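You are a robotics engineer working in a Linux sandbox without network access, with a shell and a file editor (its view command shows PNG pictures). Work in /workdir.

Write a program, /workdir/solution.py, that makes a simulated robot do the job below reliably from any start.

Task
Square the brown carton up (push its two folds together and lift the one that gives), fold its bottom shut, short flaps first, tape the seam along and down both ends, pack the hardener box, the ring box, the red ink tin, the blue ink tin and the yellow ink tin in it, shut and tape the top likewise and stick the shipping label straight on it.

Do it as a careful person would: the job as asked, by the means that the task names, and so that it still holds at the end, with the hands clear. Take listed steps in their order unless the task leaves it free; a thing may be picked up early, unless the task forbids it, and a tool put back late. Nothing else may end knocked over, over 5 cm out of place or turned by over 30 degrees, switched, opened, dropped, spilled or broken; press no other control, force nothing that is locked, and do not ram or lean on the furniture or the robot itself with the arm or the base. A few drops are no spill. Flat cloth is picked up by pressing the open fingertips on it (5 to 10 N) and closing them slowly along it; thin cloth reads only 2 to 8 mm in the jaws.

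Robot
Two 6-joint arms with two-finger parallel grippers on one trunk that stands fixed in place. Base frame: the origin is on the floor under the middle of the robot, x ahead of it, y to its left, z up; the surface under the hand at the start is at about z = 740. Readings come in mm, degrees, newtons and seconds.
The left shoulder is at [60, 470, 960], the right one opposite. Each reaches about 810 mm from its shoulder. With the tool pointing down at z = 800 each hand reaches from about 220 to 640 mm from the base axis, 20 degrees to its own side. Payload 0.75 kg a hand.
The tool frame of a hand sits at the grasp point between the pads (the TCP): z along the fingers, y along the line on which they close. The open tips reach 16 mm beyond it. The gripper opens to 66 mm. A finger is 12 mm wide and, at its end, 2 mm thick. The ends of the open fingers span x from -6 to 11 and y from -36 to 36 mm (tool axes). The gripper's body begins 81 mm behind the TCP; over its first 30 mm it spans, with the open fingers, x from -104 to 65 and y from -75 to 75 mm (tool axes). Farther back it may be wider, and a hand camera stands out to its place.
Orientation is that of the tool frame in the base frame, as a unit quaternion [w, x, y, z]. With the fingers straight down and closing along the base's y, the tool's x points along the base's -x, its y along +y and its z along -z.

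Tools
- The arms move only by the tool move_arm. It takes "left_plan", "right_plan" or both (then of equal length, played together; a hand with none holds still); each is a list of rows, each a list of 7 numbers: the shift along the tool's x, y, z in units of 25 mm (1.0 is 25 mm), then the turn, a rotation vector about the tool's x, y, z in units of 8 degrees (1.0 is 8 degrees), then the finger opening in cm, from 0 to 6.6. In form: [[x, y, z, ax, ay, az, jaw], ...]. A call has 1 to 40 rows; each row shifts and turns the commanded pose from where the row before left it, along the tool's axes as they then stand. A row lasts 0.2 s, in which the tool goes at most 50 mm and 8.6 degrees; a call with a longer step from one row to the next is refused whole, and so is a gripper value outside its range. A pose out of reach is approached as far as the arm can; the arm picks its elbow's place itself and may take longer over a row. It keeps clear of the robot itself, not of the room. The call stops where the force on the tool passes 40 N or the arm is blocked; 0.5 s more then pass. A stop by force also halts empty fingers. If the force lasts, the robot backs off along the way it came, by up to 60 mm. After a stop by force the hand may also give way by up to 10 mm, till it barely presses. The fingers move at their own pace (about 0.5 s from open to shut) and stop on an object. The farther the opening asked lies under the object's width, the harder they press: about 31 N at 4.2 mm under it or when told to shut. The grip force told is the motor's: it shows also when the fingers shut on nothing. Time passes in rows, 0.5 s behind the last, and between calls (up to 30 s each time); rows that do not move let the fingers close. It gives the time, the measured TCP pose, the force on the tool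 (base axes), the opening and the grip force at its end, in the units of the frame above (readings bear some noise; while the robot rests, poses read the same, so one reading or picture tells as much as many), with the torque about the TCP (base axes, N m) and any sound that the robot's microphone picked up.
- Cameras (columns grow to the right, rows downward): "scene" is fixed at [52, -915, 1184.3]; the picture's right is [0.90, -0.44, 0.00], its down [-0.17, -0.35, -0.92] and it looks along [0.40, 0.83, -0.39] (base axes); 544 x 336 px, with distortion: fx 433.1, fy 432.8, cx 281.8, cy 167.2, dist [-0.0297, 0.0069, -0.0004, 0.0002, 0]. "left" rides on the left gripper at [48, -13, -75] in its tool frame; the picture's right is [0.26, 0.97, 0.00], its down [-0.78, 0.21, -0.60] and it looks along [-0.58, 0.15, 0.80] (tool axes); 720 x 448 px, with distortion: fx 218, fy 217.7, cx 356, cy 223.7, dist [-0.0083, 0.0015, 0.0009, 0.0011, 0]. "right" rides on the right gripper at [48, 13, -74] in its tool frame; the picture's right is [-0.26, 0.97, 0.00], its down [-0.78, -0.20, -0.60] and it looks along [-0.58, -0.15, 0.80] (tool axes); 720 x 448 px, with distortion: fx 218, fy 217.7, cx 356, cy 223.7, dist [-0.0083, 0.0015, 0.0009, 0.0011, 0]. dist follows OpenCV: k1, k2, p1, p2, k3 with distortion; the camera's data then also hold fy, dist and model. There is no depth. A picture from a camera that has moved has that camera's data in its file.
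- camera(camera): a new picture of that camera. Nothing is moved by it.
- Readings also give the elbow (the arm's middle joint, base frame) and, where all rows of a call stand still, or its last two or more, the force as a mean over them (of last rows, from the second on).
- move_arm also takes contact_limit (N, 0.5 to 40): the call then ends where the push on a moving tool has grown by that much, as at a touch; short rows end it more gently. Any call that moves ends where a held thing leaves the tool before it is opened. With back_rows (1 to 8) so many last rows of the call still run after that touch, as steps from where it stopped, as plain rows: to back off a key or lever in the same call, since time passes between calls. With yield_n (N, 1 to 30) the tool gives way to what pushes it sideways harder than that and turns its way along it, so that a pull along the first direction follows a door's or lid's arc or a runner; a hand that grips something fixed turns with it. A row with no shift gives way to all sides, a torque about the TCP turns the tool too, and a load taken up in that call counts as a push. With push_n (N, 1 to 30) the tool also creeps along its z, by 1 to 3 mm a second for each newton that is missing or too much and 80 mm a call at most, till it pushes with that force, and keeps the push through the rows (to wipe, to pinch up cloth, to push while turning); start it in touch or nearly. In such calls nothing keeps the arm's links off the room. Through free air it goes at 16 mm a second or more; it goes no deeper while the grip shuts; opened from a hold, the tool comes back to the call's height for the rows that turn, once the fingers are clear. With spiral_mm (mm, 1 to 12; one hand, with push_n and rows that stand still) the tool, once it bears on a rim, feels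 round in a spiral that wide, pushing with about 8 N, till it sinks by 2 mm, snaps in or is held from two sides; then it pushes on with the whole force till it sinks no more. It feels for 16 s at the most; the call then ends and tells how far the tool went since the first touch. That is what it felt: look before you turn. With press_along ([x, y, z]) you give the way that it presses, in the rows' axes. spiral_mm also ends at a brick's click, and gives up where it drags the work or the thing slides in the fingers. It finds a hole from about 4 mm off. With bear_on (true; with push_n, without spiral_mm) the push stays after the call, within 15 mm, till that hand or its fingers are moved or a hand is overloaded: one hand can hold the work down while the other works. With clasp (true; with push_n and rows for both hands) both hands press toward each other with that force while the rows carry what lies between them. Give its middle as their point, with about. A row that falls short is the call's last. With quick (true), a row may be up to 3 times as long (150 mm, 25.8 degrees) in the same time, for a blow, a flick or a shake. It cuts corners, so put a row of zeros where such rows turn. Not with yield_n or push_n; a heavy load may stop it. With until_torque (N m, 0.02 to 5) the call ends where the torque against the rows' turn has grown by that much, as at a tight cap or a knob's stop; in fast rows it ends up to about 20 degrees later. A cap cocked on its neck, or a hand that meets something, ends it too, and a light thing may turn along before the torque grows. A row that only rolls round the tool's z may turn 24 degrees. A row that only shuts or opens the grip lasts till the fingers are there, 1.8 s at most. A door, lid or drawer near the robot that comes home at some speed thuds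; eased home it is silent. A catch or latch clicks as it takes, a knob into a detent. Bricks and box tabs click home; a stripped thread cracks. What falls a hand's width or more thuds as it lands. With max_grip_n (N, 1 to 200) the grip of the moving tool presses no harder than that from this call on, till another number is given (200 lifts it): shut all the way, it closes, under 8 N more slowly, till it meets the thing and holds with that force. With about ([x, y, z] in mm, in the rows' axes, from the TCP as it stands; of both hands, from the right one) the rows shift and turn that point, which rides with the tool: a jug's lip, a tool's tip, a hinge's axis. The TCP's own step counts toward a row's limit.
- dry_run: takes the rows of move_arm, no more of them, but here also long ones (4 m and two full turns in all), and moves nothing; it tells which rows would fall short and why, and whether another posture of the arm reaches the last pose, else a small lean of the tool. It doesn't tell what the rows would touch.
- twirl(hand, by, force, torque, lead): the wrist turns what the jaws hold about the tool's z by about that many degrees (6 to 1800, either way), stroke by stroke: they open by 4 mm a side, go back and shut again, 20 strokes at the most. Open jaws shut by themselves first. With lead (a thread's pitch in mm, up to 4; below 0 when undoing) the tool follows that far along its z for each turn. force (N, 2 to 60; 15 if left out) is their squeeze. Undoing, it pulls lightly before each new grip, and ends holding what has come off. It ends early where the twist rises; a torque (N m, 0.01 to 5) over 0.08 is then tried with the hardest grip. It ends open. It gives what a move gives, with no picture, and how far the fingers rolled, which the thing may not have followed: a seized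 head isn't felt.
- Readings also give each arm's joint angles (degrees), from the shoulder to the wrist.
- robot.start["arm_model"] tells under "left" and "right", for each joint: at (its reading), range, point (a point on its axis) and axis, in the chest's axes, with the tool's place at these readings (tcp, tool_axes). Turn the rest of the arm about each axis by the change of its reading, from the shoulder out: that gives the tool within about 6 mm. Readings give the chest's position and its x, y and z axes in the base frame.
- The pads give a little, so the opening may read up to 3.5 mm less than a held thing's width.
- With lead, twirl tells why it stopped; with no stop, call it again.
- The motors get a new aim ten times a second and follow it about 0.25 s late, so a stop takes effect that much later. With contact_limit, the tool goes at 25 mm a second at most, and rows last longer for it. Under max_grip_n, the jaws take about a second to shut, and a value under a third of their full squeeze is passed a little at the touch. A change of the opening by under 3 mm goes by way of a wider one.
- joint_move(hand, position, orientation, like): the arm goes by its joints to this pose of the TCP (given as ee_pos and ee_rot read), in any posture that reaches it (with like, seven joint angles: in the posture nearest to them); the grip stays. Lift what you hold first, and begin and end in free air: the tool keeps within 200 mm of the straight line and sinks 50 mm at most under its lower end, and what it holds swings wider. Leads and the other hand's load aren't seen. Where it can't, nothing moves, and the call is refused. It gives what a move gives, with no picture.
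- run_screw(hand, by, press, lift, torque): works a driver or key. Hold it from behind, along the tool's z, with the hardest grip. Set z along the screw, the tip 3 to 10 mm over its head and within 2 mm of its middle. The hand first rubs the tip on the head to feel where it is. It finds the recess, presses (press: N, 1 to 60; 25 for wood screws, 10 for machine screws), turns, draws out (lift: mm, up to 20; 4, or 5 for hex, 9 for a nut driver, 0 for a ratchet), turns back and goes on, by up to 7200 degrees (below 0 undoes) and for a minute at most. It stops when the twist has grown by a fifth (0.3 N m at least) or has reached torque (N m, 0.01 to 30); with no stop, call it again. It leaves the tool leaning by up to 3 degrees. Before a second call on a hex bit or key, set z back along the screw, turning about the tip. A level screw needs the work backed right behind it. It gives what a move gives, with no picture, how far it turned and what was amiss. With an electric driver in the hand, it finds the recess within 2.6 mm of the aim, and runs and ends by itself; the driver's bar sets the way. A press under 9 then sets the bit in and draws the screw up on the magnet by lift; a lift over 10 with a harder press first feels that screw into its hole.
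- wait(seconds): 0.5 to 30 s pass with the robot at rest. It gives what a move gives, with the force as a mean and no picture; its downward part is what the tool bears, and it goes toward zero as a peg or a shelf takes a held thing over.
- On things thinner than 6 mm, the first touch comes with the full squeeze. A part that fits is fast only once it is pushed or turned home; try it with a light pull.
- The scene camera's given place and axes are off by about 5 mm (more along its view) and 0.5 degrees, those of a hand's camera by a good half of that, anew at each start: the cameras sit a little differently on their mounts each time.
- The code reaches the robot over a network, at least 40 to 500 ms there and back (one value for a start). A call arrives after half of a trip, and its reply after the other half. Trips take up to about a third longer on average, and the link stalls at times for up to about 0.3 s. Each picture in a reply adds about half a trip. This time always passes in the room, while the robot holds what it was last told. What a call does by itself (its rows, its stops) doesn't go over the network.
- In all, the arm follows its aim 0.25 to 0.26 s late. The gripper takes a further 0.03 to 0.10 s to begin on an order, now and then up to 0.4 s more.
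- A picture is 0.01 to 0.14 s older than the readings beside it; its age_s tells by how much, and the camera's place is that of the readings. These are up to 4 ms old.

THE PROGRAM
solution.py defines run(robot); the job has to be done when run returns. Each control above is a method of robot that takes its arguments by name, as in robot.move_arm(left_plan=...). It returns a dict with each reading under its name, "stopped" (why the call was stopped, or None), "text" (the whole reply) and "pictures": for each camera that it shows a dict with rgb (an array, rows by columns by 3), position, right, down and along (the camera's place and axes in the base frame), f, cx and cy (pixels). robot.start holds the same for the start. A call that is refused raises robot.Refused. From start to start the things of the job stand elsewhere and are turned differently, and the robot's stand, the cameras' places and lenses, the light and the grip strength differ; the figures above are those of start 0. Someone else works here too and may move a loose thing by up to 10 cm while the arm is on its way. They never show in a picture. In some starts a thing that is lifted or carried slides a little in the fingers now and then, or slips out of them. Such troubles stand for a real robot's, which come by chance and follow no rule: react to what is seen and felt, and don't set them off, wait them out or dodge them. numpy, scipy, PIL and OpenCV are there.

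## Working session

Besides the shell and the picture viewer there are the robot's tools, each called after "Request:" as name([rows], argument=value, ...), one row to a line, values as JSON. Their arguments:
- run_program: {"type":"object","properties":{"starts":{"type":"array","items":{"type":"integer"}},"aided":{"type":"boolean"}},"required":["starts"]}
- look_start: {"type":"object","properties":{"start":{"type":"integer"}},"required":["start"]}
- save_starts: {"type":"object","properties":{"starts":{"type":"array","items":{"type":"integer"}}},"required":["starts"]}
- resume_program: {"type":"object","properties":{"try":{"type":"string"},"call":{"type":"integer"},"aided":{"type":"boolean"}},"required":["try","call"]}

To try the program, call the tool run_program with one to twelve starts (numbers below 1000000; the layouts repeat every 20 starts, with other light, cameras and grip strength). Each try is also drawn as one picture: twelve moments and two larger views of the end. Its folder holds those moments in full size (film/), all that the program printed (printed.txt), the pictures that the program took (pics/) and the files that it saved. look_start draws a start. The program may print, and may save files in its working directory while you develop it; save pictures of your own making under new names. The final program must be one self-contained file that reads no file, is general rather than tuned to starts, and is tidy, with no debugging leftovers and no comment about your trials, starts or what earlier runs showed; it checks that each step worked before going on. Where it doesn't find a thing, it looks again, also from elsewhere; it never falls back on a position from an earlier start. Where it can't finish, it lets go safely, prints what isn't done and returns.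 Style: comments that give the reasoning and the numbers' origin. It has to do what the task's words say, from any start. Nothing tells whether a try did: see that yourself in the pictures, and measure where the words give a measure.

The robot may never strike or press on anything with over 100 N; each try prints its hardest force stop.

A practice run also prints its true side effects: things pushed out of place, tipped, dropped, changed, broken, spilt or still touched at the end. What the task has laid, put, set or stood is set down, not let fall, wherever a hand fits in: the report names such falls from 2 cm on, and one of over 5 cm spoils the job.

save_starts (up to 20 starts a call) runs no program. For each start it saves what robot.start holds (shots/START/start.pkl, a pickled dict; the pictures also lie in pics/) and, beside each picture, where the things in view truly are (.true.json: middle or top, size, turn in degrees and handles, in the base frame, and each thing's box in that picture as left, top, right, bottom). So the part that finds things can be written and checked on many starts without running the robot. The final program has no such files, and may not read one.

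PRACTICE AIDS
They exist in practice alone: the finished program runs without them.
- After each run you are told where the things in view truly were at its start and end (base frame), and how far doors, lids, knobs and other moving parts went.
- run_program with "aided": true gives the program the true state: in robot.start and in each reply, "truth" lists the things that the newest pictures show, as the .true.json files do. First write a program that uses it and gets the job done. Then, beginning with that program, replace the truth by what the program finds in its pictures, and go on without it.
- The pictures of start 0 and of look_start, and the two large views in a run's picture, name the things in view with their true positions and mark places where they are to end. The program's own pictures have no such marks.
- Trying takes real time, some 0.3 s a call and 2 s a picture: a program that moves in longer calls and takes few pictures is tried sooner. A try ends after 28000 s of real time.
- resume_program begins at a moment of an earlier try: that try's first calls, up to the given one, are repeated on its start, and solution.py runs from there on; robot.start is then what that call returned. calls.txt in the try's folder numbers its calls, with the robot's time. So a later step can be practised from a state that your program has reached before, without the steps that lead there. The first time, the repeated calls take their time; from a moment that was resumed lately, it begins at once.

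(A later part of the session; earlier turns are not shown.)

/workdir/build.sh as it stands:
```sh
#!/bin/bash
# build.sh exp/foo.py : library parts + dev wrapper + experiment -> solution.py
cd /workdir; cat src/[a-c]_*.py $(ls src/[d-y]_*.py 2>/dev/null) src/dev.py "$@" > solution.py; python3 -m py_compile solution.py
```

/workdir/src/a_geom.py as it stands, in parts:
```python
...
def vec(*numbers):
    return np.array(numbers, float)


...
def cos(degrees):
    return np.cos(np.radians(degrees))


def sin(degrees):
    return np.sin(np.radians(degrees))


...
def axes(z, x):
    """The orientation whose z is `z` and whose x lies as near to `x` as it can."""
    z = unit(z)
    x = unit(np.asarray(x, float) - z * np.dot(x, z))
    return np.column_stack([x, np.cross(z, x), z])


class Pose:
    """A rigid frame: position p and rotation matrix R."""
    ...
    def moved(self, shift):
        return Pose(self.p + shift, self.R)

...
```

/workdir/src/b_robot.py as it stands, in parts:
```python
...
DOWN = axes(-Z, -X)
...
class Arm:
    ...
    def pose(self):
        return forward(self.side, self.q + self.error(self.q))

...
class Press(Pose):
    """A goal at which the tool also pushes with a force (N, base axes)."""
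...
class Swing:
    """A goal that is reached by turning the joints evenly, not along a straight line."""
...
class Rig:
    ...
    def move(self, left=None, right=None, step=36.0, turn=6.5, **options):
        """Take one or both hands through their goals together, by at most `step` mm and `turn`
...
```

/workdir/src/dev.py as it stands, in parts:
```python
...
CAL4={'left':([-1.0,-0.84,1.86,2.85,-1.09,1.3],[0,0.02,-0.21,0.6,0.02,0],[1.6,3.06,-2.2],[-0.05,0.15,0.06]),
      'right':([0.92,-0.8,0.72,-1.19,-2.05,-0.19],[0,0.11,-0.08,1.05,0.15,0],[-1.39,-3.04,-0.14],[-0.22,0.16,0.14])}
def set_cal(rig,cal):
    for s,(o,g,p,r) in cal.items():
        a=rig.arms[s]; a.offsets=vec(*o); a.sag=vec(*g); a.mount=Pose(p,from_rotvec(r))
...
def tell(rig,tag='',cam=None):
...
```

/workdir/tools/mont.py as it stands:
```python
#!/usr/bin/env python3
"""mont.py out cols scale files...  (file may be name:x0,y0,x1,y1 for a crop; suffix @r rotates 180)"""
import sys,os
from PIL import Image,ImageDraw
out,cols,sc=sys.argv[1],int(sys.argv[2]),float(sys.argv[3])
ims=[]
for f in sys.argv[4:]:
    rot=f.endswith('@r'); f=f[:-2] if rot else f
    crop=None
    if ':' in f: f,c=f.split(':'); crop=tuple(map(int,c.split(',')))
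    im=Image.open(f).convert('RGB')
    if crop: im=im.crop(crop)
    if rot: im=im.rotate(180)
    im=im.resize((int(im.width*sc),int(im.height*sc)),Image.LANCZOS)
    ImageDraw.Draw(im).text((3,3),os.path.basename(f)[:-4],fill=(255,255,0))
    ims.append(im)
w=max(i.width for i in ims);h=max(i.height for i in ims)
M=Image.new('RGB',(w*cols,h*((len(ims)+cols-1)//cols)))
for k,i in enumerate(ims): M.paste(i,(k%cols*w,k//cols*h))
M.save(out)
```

```bash
cd /workdir/runs/023_start4; python3 ../../tools/mont.py ../../tmp/m2.png 2 0.9 c081_left.png c082_right.png c086_left.png c087_right.png; cd /workdir
```

```text
(no output)
```

View /workdir/tmp/m2.png

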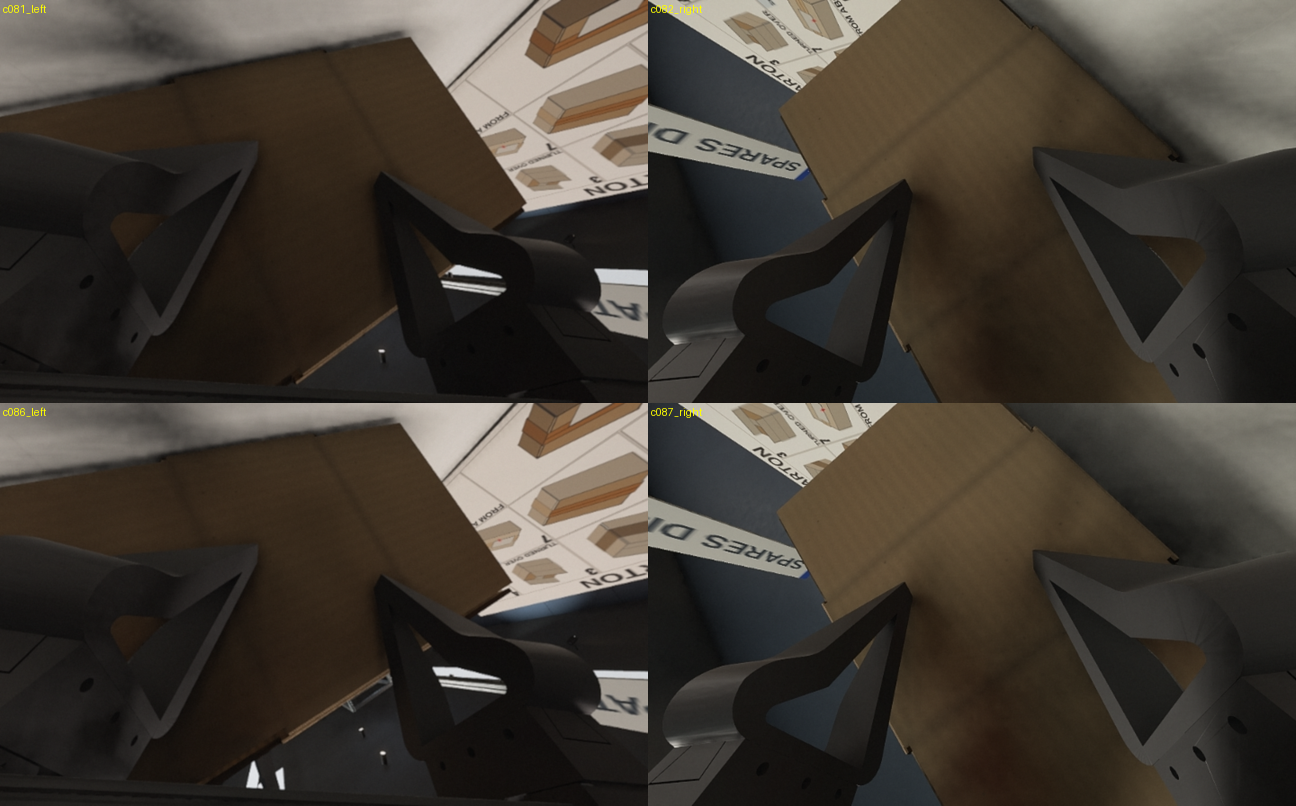

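```bash
cd /workdir && cat > exp/e16.py <<'E'

RESUME='023_start4/ck_clasp.pkl'
def main(rig,st):
    L,R=rig.left,rig.right
    PL,PR,fl,fr=L.goal,R.goal,L.push,R.push
    for zl,zr,k in ((10,0,1),(20,0,1),(30,0,1),(30,15,1),(30,30,1),(30,40,1),(30,30,.5),(30,30,.1)):
        rig.move(left=Press(PL.moved(Z*zl),fl*k),right=Press(PR.moved(Z*zr),fr*k),step=4); tell(rig,f'{zl} {zr}','scene')
        T=rig.robot.truth; print('    walls',T['brown carton left wall']['centre'],T['brown carton right wall']['centre'],L.pose@vec(-6,0,16),R.pose@vec(-6,0,16))
E
./build.sh exp/e16.py; tools/mock.py | tail -1
```

```text
mock: robot time 11 s, cpu 0.1 s
```

Request:
resume_program(try="023_start4", call=84, aided=true)

```text
start 4: the program ran to its end; ended at 115 s after 16 calls; force stops 0; side effects: sp carton right is still touched; sp carton left is still touched; sp carton does not stay where it was left; picture: runs/024_start4/film.png
truly, at the start (base frame, mm): brown carton middle [380.0, -120.0, 742.0], turned -90.0 degrees; hardener box middle [410.0, 270.0, 756.0], turned -79.0 degrees; brown carton inside top [335.0, -120.0, 823.0], turned -90.0 degrees; ring box middle [417.0, 52.0, 752.0], turned -160.0 degrees; ink tin middle [311.0, 64.0, 760.0], turned -128.0 degrees; ink tin middle [278.0, 140.0, 760.0], turned -2.0 degrees; ink tin middle [495.0, 233.0, 760.0], turned 157.0 degrees; shipping label middle [520.0, 110.0, 815.0], turned -90.0 degrees; brown carton left bottom flap middle [293.0, -90.0, 748.0], turned to 0.0 degrees (shut 90.0, open 0.0); brown carton left wall middle [380.0, -90.0, 748.0], turned to 2.0 degrees (shut 90.0, open 0.0); brown carton front bottom flap middle [289.0, -120.0, 742.0], turned to 0.0 degrees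 (shut 90.0, open 0.0); brown carton left top flap middle [467.0, -90.0, 748.0], turned to 0.0 degrees (shut 90.0, open 0.0); brown carton back bottom flap middle [289.0, -280.0, 751.0], turned to 0.0 degrees (shut 90.0, open 0.0); brown carton front top flap middle [471.0, -120.0, 742.0], turned to 0.0 degrees (shut 90.0, open 0.0); brown carton back wall middle [380.0, -280.0, 751.0], turned to 178.0 degrees (shut 90.0, open 0.0); brown carton right bottom flap middle [293.0, -310.0, 745.0], turned to -0.0 degrees (shut 90.0, open 0.0)
truly, at the end (base frame, mm): brown carton middle [396.0, -236.0, 759.0], turned -79.0 degrees; hardener box middle [410.0, 270.0, 756.0], turned -79.0 degrees; ring box middle [416.0, 54.0, 752.0], turned -161.0 degrees; ink tin middle [315.0, 79.0, 760.0], turned -163.0 degrees; ink tin middle [278.0, 140.0, 760.0], turned -2.0 degrees; ink tin middle [495.0, 233.0, 760.0], turned 157.0 degrees; shipping label middle [520.0, 110.0, 815.0], turned -90.0 degrees; brown carton left wall middle [378.0, -146.0, 822.0], turned to 66.9 degrees (shut 90.0, open 0.0); brown carton right bottom flap middle [335.0, -379.0, 855.0], turned to 0.6 degrees (shut 90.0, open 0.0); brown carton right wall middle [421.0, -363.0, 856.0], turned to 66.9 degrees (shut 90.0, open 0.0); brown carton left bottom flap middle [293.0, -163.0, 822.0], turned to -0.4 degrees (shut 90.0, open 0.0); brown carton left top flap middle [464.0, -129.0, 822.0], turned to 0.0 degrees (shut 90.0, open 0.0); brown carton back bottom flap middle [314.0, -291.0, 918.0], turned to -0.2 degrees (shut 90.0, open 0.0); brown carton back wall middle [403.0, -273.0, 918.0], turned to 113.1 degrees (shut 90.0, open 0.0); brown carton right top flap middle [507.0, -346.0, 855.0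], turned to -0.0 degrees (shut 90.0, open 0.0); red tape gun middle [409.0, -526.0, 769.0], turned 10.0 degrees
truly, parts that move: brown carton left bottom flap turns from 90 (shut) to 0 (open) degrees: 0 at the start, -0.4 to 0 on the way, -0.4 at the end; brown carton left wall turns from 90 (shut) to 0 (open) degrees: 2 at the start, 2 to 90.4 on the way, 66.9 at the end; brown carton front bottom flap turns from 90 (shut) to 0 (open) degrees: 0 at the start, 0 to 0.8 on the way, 0.8 at the end; brown carton left top flap turns from 90 (shut) to 0 (open) degrees: 0 at the start, 0 to 0 on the way, 0 at the end; brown carton back bottom flap turns from 90 (shut) to 0 (open) degrees: 0 at the start, -0.2 to 0 on the way, -0.2 at the end; brown carton front top flap turns from 90 (shut) to 0 (open) degrees: 0 at the start, 0 to 0.1 on the way, 0.1 at the end; brown carton back wall turns from 90 (shut) to 0 (open) degrees: 178 at the start, 89.6 to 178 on the way, 113.1 at the end; brown carton right bottom flap turns from 90 (shut) to 0 (open) degrees: -0 at the start, -0 to 0.6 on the way, 0.6 at the end
[86] 10 0: L err[ 0.7 -1.  -1.9] F[ 2.  7. -3.] w66 R err[ 1.4 -0.5  3.1] F[  2. -10.  -1.] w66 | C[384, -263, 742] y-88 t0 W 90/90 B -0 1 1? -0 T 0 -0 0? 0?
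    walls [381.0, -151.0, 824.0] [387.0, -375.0, 824.0] [ 382.8 -152.3  831.4] [ 387.4 -371.2  826.4]
[88] 20 0: L err[-0.7 -1.4 -2.5] F[ 2.  8. -3.] w66 R err[ 1.4 -0.4  3.4] F[  1. -11.  -1.] w66 | C[384, -262, 742] y-88 t0 W 90/90 B -0 1 1? -0 T 0 -0 0? 0?
    walls [381.0, -151.0, 824.0] [387.0, -375.0, 824.0] [ 381.4 -152.7  840.7] [ 387.5 -371.1  826.7]
[90] 30 0: L err[-1.1 -1.1 -3.2] F[ 1.  8. -4.] w66 R err[ 1.7 -0.6  3.4] F[  1. -11.  -1.] w66 | C[383, -262, 742] y-88 t0 W 89/89 B -0 1 1? -0 T 0 -0 0? 0?
    walls [379.0, -151.0, 824.0] [387.0, -375.0, 824.0] [ 381.  -152.3  850.1] [ 387.7 -371.3  826.7]
[92] 30 15: L err[-1.8 -1.9 -1.5] F[ 0.  8. -3.] w66 R err[ 1.5 -0.9  0.9] F[  2. -11.  -5.] w66 | C[383, -262, 743] y-88 t1 W 88/88 B -0 1 1? -0 T 0 -0 0? 0?
    walls [378.0, -152.0, 824.0] [387.0, -375.0, 827.0] [ 380.2 -153.2  851.8] [ 387.7 -371.7  839.2]
[94] 30 30: L err[-6.1 -4.5 -0.1] F[ 1.  4. -2.] w66 R err[-1.7  3.8  0.5] F[ 1. -5. -4.] w66 | C[382, -249, 777] y-84 t18 W 63/63 B -0 1 1 -0 T 0 -0 0? 0?
    walls [371.0, -155.0, 823.0] [394.0, -366.0, 892.0] [ 375.9 -155.9  853.3] [ 384.1 -366.8  853.7]
[96] 30 40: L err[-25.4 -16.1   3.4] F[ 0.  2. -3.] w66 R err[-8.4 14.2 -0.8] F[ 2. -4. -4.] w66 | C[371, -246, 786] y-83 t23 W 55/55 B -0 1 1 -0 T 0 -0 0? 0?
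    walls [359.0, -159.0, 823.0] [384.0, -363.0, 910.0] [ 356.  -167.7  856.9] [ 376.7 -356.3  862.4]
[98] 30 30: L err[-18.1 -12.    2.7] F[-0.  1. -2.] w66 R err[-2.5  8.8  0. ] F[-2. -0.  1.] w66 | C[382, -239, 773] y-79 t17 W 59/59 B -0 1 1 -0 T 0 -0 0? 0?
    walls [366.0, -153.0, 821.0] [405.0, -364.0, 884.0] [ 363.5 -163.5  856.2] [ 382.9 -361.8  853.2]
[100] 30 30: L err[-4.4 -4.4  3. ] F[-1.  0. -2.] w66 R err[ 1.5  0.2 -0.5] F[-1.  0.  4.] w66 | C[396, -236, 759] y-79 t9 W 67/67 B -0 1 1? -0 T 0 -0 0? 0?
    walls [378.0, -146.0, 822.0] [421.0, -363.0, 856.0] [ 377.6 -155.8  856.4] [ 387.5 -370.5  852.7]
```

```bash
cd /workdir && cat >> src/dev.py <<'E'
def at(p,R,c): return Pose(p-R@vec(*c),R)
E
cat > exp/e17.py <<'E'

def main(rig,st):
    set_cal(rig,CAL4); L,R=rig.left,rig.right
    rig.move(left=Swing(Pose([330,200,980],DOWN)))
    for lean,w,F,dx in ((0,66,6,30),(0,0,6,-30),(30,66,6,30),(-30,66,6,-30),(-42,66,6,30)):
        Rr=axes(-Z*cos(lean)+Y*sin(lean),-Y); c=(6*np.sign(lean),0,16); p=vec(380,-200,752); R.jaw=w
        rig.move(right=Swing(at(p+Z*20,Rr,c))); rig.move(right=Press(at(p,Rr,c),-F*Z),step=5); tell(rig,f'{lean} {w} press','scene')
        rig.move(right=Press(at(p+X*dx,Rr,c),-F*Z),step=5); tell(rig,'   drag','scene')
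        rig.move(right=at(p+X*dx+Z*20,Rr,c),step=10)
E
./build.sh exp/e17.py; tools/mock.py | tail -1
```

```text
mock: robot time 37 s, cpu 0.1 s
```

Request:
run_program(starts=[4], aided=true)

```text
start 4: the program ran to its end; ended at 35 s after 31 calls; force stops 0; side effects: none; picture: runs/025_start4/film.png
truly, at the start (base frame, mm): brown carton middle [380.0, -120.0, 742.0], turned -90.0 degrees; hardener box middle [410.0, 270.0, 756.0], turned -79.0 degrees; brown carton inside top [335.0, -120.0, 823.0], turned -90.0 degrees; ring box middle [417.0, 52.0, 752.0], turned -160.0 degrees; ink tin middle [311.0, 64.0, 760.0], turned -128.0 degrees; ink tin middle [278.0, 140.0, 760.0], turned -2.0 degrees; ink tin middle [495.0, 233.0, 760.0], turned 157.0 degrees; shipping label middle [520.0, 110.0, 815.0], turned -90.0 degrees; brown carton left bottom flap middle [293.0, -90.0, 748.0], turned to 0.0 degrees (shut 90.0, open 0.0); brown carton left wall middle [380.0, -90.0, 748.0], turned to 2.0 degrees (shut 90.0, open 0.0); brown carton front bottom flap middle [289.0, -120.0, 742.0], turned to 0.0 degrees (shut 90.0, open 0.0); brown carton left top flap middle [467.0, -90.0, 748.0], turned to 0.0 degrees (shut 90.0, open 0.0); brown carton back bottom flap middle [289.0, -280.0, 751.0], turned to 0.0 degrees (shut 90.0, open 0.0); brown carton front top flap middle [471.0, -120.0, 742.0], turned to 0.0 degrees (shut 90.0, open 0.0); brown carton back wall middle [380.0, -280.0, 751.0], turned to 178.0 degrees (shut 90.0, open 0.0); brown carton right bottom flap middle [293.0, -310.0, 745.0], turned to -0.0 degrees (shut 90.0, open 0.0)
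truly, at the end (base frame, mm): brown carton middle [402.0, -125.0, 742.0], turned -90.0 degrees; hardener box middle [410.0, 270.0, 756.0], turned -79.0 degrees; brown carton inside top [357.0, -125.0, 823.0], turned -90.0 degrees; ring box middle [417.0, 52.0, 752.0], turned -160.0 degrees; ink tin middle [311.0, 64.0, 760.0], turned -128.0 degrees; ink tin middle [278.0, 140.0, 760.0], turned -2.0 degrees; ink tin middle [495.0, 233.0, 760.0], turned 157.0 degrees; shipping label middle [520.0, 110.0, 815.0], turned -90.0 degrees; brown carton back wall middle [402.0, -285.0, 751.0], turned to 178.0 degrees (shut 90.0, open 0.0); brown carton left wall middle [402.0, -95.0, 748.0], turned to 2.0 degrees (shut 90.0, open 0.0); brown carton front top flap middle [493.0, -125.0, 742.0], turned to 0.1 degrees (shut 90.0, open 0.0); brown carton front bottom flap middle [311.0, -125.0, 742.0], turned to 0.1 degrees (shut 90.0, open 0.0); brown carton right wall middle [402.0, -316.0, 745.0], turned to 2.0 degrees (shut 90.0, open 0.0); brown carton back top flap middle [493.0, -285.0, 751.0], turned to 0.0 degrees (shut 90.0, open 0.0); brown carton left top flap middle [489.0, -95.0, 748.0], turned to 0.0 degrees (shut 90.0, open 0.0); brown carton back bottom flap middle [311.0, -285.0, 751.0], turned to 0.4 degrees (shut 90.0, open 0.0)
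truly, parts that move: brown carton left bottom flap turns from 90 (shut) to 0 (open) degrees: 0 at the start, 0 to 0 on the way, 0 at the end; brown carton left wall turns from 90 (shut) to 0 (open) degrees: 2 at the start, 2 to 2 on the way, 2 at the end; brown carton front bottom flap turns from 90 (shut) to 0 (open) degrees: 0 at the start, 0 to 0.1 on the way, 0.1 at the end; brown carton left top flap turns from 90 (shut) to 0 (open) degrees: 0 at the start, 0 to 0 on the way, 0 at the end; brown carton back bottom flap turns from 90 (shut) to 0 (open) degrees: 0 at the start, 0 to 0.4 on the way, 0.4 at the end; brown carton front top flap turns from 90 (shut) to 0 (open) degrees: 0 at the start, 0 to 0.1 on the way, 0.1 at the end; brown carton back wall turns from 90 (shut) to 0 (open) degrees: 178 at the start, 178 to 178 on the way, 178 at the end; brown carton right bottom flap turns from 90 (shut) to 0 (open) degrees: -0 at the start, -0.1 to -0 on the way, -0 at the end
[4] 0 66 press: L err[0.5 0.2 0.8] F[ 2. -3.  1.] w66 R err[-3.9 -0.1 -0.7] F[-2. -2. 11.] w66 | C[380, -120, 742] y-90 t0 W 2/2 B 0 -0? 0 0 T 0? - 0 0
[6]    drag: L err[0.2 0.5 0.9] F[ 2. -3.  0.] w66 R err[-7.   6.3 -1.1] F[-8. -2.  8.] w66 | C[405, -114, 742] y-89 t0 W 2/2 B 0 -0? 0 0 T 0? - 0 0
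[10] 0 0 press: L err[0.2 0.5 0.9] F[ 2. -2.  0.] w66 R err[-4.5  1.  -0.7] F[-1. -1. 12.] w0 | C[406, -114, 742] y-89 t0 W 2/2 B 0 -0 0 0 T 0? -0? 0? 0
[12]    drag: L err[0.3 1.3 0.4] F[ 2. -1. -0.] w66 R err[ 2.8 -0.9  0.2] F[6. 2. 1.] w0 | C[388, -117, 742] y-91 t0 W 2/2 B 0 -0 0 0 T 0? -0? 0? 0
[16] 30 66 press: L err[0.3 1.4 1.1] F[ 2. -2. -0.] w66 R err[-2.5  0.4  1.1] F[-4. -4. 15.] w66 | C[387, -116, 742] y-91 t0 W 2/2 B 0? -0 0 0 T 0? -0? 0 0
[18]    drag: L err[0.3 1.4 1.1] F[ 2. -2.  0.] w66 R err[-7.2  8.6  0.7] F[-7. -2. 10.] w66 | C[410, -108, 742] y-90 t0 W 2/2 B 0? -0 0 0 T 0? -0? 0 0
[22] -30 66 press: L err[-0.1  1.7  1.2] F[ 1. -2.  1.] w66 R err[-0.7  0.5 -2.1] F[-3. -5.  5.] w66 | C[404, -123, 742] y-89 t0 W 2/2 B 0 -0 0 0 T 0? -0? 0 0?
[24]    drag: L err[-0.1  1.7  1.2] F[-0. -1.  0.] w66 R err[ 2.6 -1.2 -1.9] F[5. 3. 1.] w66 | C[381, -125, 742] y-90 t0 W 2/2 B 0 -0 0 0 T 0? -0? 0 0?
[28] -42 66 press: L err[-0.1  1.7  1.2] F[ 1. -2.  0.] w66 R err[-0.2  2.  -3. ] F[-2. -3.  4.] w66 | C[380, -125, 742] y-90 t0 W 2/2 B 0 -0? 0 0 T 0 -0? 0 0?
[30]    drag: L err[-0.1  1.7  1.2] F[-0. -1.  1.] w66 R err[-3.8  3.4 -3.9] F[-5. -4.  4.] w66 | C[402, -125, 742] y-90 t0 W 2/2 B 0 -0? 0 0? T 0 -0? 0 0
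```

```bash
cd /workdir && ls -la . src exp tools tmp runs
```

```text
.:
total 88
drwxr-xr-x 11 agent agent  4096 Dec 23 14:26 .
drwxr-xr-x 22 root  root   4096 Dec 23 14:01 ..
drwxr-xr-x  2 agent agent  4096 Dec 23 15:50 __pycache__
-rwxr-xr-x  1 agent agent   222 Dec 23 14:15 build.sh
drwxr-xr-x  2 agent agent  4096 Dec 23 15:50 exp
drwxr-xr-x  2 agent agent  4096 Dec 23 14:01 pics
drwxr-xr-x 27 agent agent  4096 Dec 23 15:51 runs
drwxr-xr-x 22 agent agent  4096 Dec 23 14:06 shots
-rw-r--r--  1 agent agent 28894 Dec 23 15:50 solution.py
drwxr-xr-x  2 agent agent  4096 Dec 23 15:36 src
drwxr-xr-x  3 agent agent  4096 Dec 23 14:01 start0
drwxr-xr-x  3 agent agent  4096 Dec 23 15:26 tmp
drwxr-xr-x  2 agent agent  4096 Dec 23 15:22 tools

exp:
total 76
drwxr-xr-x  2 agent agent 4096 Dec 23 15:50 .
drwxr-xr-x 11 agent agent 4096 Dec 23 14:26 ..
-rw-r--r--  1 agent agent 1381 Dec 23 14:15 e1.py
-rw-r--r--  1 agent agent  612 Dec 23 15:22 e10.py
-rw-r--r--  1 agent agent 1257 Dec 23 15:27 e11.py
-rw-r--r--  1 agent agent  827 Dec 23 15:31 e12.py
-rw-r--r--  1 agent agent  969 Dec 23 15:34 e13.py
-rw-r--r--  1 agent agent 2537 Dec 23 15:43 e14.py
-rw-r--r--  1 agent agent 2591 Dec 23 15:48 e15.py
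-rw-r--r--  1 agent agent  509 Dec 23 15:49 e16.py
-rw-r--r--  1 agent agent  583 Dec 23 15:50 e17.py
-rw-r--r--  1 agent agent 1924 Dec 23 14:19 e2.py
-rw-r--r--  1 agent agent 1319 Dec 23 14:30 e3.py
-rw-r--r--  1 agent agent 1596 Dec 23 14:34 e4.py
-rw-r--r--  1 agent agent 1599 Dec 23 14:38 e5.py
-rw-r--r--  1 agent agent  821 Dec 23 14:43 e6.py
-rw-r--r--  1 agent agent 1246 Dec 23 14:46 e7.py
-rw-r--r--  1 agent agent 1820 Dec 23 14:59 e8.py
-rw-r--r--  1 agent agent 1441 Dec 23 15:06 e9.py

runs:
total 108
drwxr-xr-x 27 agent agent 4096 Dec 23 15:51 .
drwxr-xr-x 11 agent agent 4096 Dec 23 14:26 ..
drwxr-xr-x  3 agent agent 4096 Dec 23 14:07 002_start1
drwxr-xr-x  4 agent agent 4096 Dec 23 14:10 003_start0
drwxr-xr-x  4 agent agent 4096 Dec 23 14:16 004_start0
drwxr-xr-x  4 agent agent 4096 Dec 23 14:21 005_start0
drwxr-xr-x  4 agent agent 4096 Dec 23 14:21 005_start4
drwxr-xr-x  4 agent agent 4096 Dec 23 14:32 006_start4
drwxr-xr-x  4 agent agent 4096 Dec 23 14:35 007_start4
drwxr-xr-x  4 agent agent 4096 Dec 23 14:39 008_start4
drwxr-xr-x  4 agent agent 4096 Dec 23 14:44 009_start4
drwxr-xr-x  4 agent agent 4096 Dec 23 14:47 010_start4
drwxr-xr-x  4 agent agent 4096 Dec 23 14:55 011_start4
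drwxr-xr-x  4 agent agent 4096 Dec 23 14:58 012_start4
drwxr-xr-x  4 agent agent 4096 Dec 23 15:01 013_start4
drwxr-xr-x  4 agent agent 4096 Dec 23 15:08 014_start4
drwxr-xr-x  4 agent agent 4096 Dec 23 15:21 015_start4
drwxr-xr-x  4 agent agent 4096 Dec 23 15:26 016_start4
drwxr-xr-x  4 agent agent 4096 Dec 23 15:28 017_start4
drwxr-xr-x  4 agent agent 4096 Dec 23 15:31 018_start4
drwxr-xr-x  4 agent agent 4096 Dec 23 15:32 019_start4
drwxr-xr-x  4 agent agent 4096 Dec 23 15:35 020_start4
drwxr-xr-x  4 agent agent 4096 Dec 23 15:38 021_start4
drwxr-xr-x  4 agent agent 4096 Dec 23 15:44 022_start4
drwxr-xr-x  4 agent agent 4096 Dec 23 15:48 023_start4
drwxr-xr-x  4 agent agent 4096 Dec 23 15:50 024_start4
drwxr-xr-x  4 agent agent 4096 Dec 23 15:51 025_start4

src:
total 48
drwxr-xr-x  2 agent agent 4096 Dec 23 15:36 .
drwxr-xr-x 11 agent agent 4096 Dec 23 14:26 ..
-rw-r--r--  1 agent agent 5371 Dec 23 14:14 a_geom.py
-rw-r--r--  1 agent agent 9094 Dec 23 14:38 b_robot.py
-rw-r--r--  1 agent agent 2747 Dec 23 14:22 c_view.py
-rw-r--r--  1 agent agent 4095 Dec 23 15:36 d_room.py
-rw-r--r--  1 agent agent 4948 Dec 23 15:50 dev.py
-rw-r--r--  1 agent agent 2056 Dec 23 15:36 e_carton.py

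tmp:
total 8532
drwxr-xr-x  3 agent agent    4096 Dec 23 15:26 .
drwxr-xr-x 11 agent agent    4096 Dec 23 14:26 ..
-rw-r--r--  1 agent agent    1423 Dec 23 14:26 cal.py
-rw-r--r--  1 agent agent  375480 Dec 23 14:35 g003.png
-rw-r--r--  1 agent agent  378728 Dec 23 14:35 g005.png
-rw-r--r--  1 agent agent  376684 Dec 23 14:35 g007.png
-rw-r--r--  1 agent agent     956 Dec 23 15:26 hand.py
-rw-r--r--  1 agent agent     440 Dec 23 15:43 k.py
-rw-r--r--  1 agent agent     563 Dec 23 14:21 k2.py
-rw-r--r--  1 agent agent     976 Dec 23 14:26 k3.py
-rw-r--r--  1 agent agent     543 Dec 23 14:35 k4.py
-rw-r--r--  1 agent agent    1636 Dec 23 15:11 lay.py
-rw-r--r--  1 agent agent 1424423 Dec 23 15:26 m.png
-rw-r--r--  1 agent agent 1139382 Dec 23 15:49 m2.png
drwxr-xr-x  2 agent agent    4096 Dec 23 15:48 mock
-rw-r--r--  1 agent agent  514451 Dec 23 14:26 pnp.pkl
-rw-r--r--  1 agent agent    2807 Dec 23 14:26 pnp.py
-rw-r--r--  1 agent agent    1118 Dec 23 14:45 reach.py
-rw-r--r--  1 agent agent    1066 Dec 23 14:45 rect.py
-rw-r--r--  1 agent agent 2220015 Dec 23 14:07 sc0.png
-rw-r--r--  1 agent agent 2237329 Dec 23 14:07 sc1.png
-rw-r--r--  1 agent agent     805 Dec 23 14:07 sum.py

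tools:
total 20
drwxr-xr-x  2 agent agent 4096 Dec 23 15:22 .
drwxr-xr-x 11 agent agent 4096 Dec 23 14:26 ..
-rw-r--r--  1 agent agent  954 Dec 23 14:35 lib.py
-rwxr-xr-x  1 agent agent 2177 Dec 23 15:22 mock.py
-rwxr-xr-x  1 agent agent  840 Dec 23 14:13 mont.py
```

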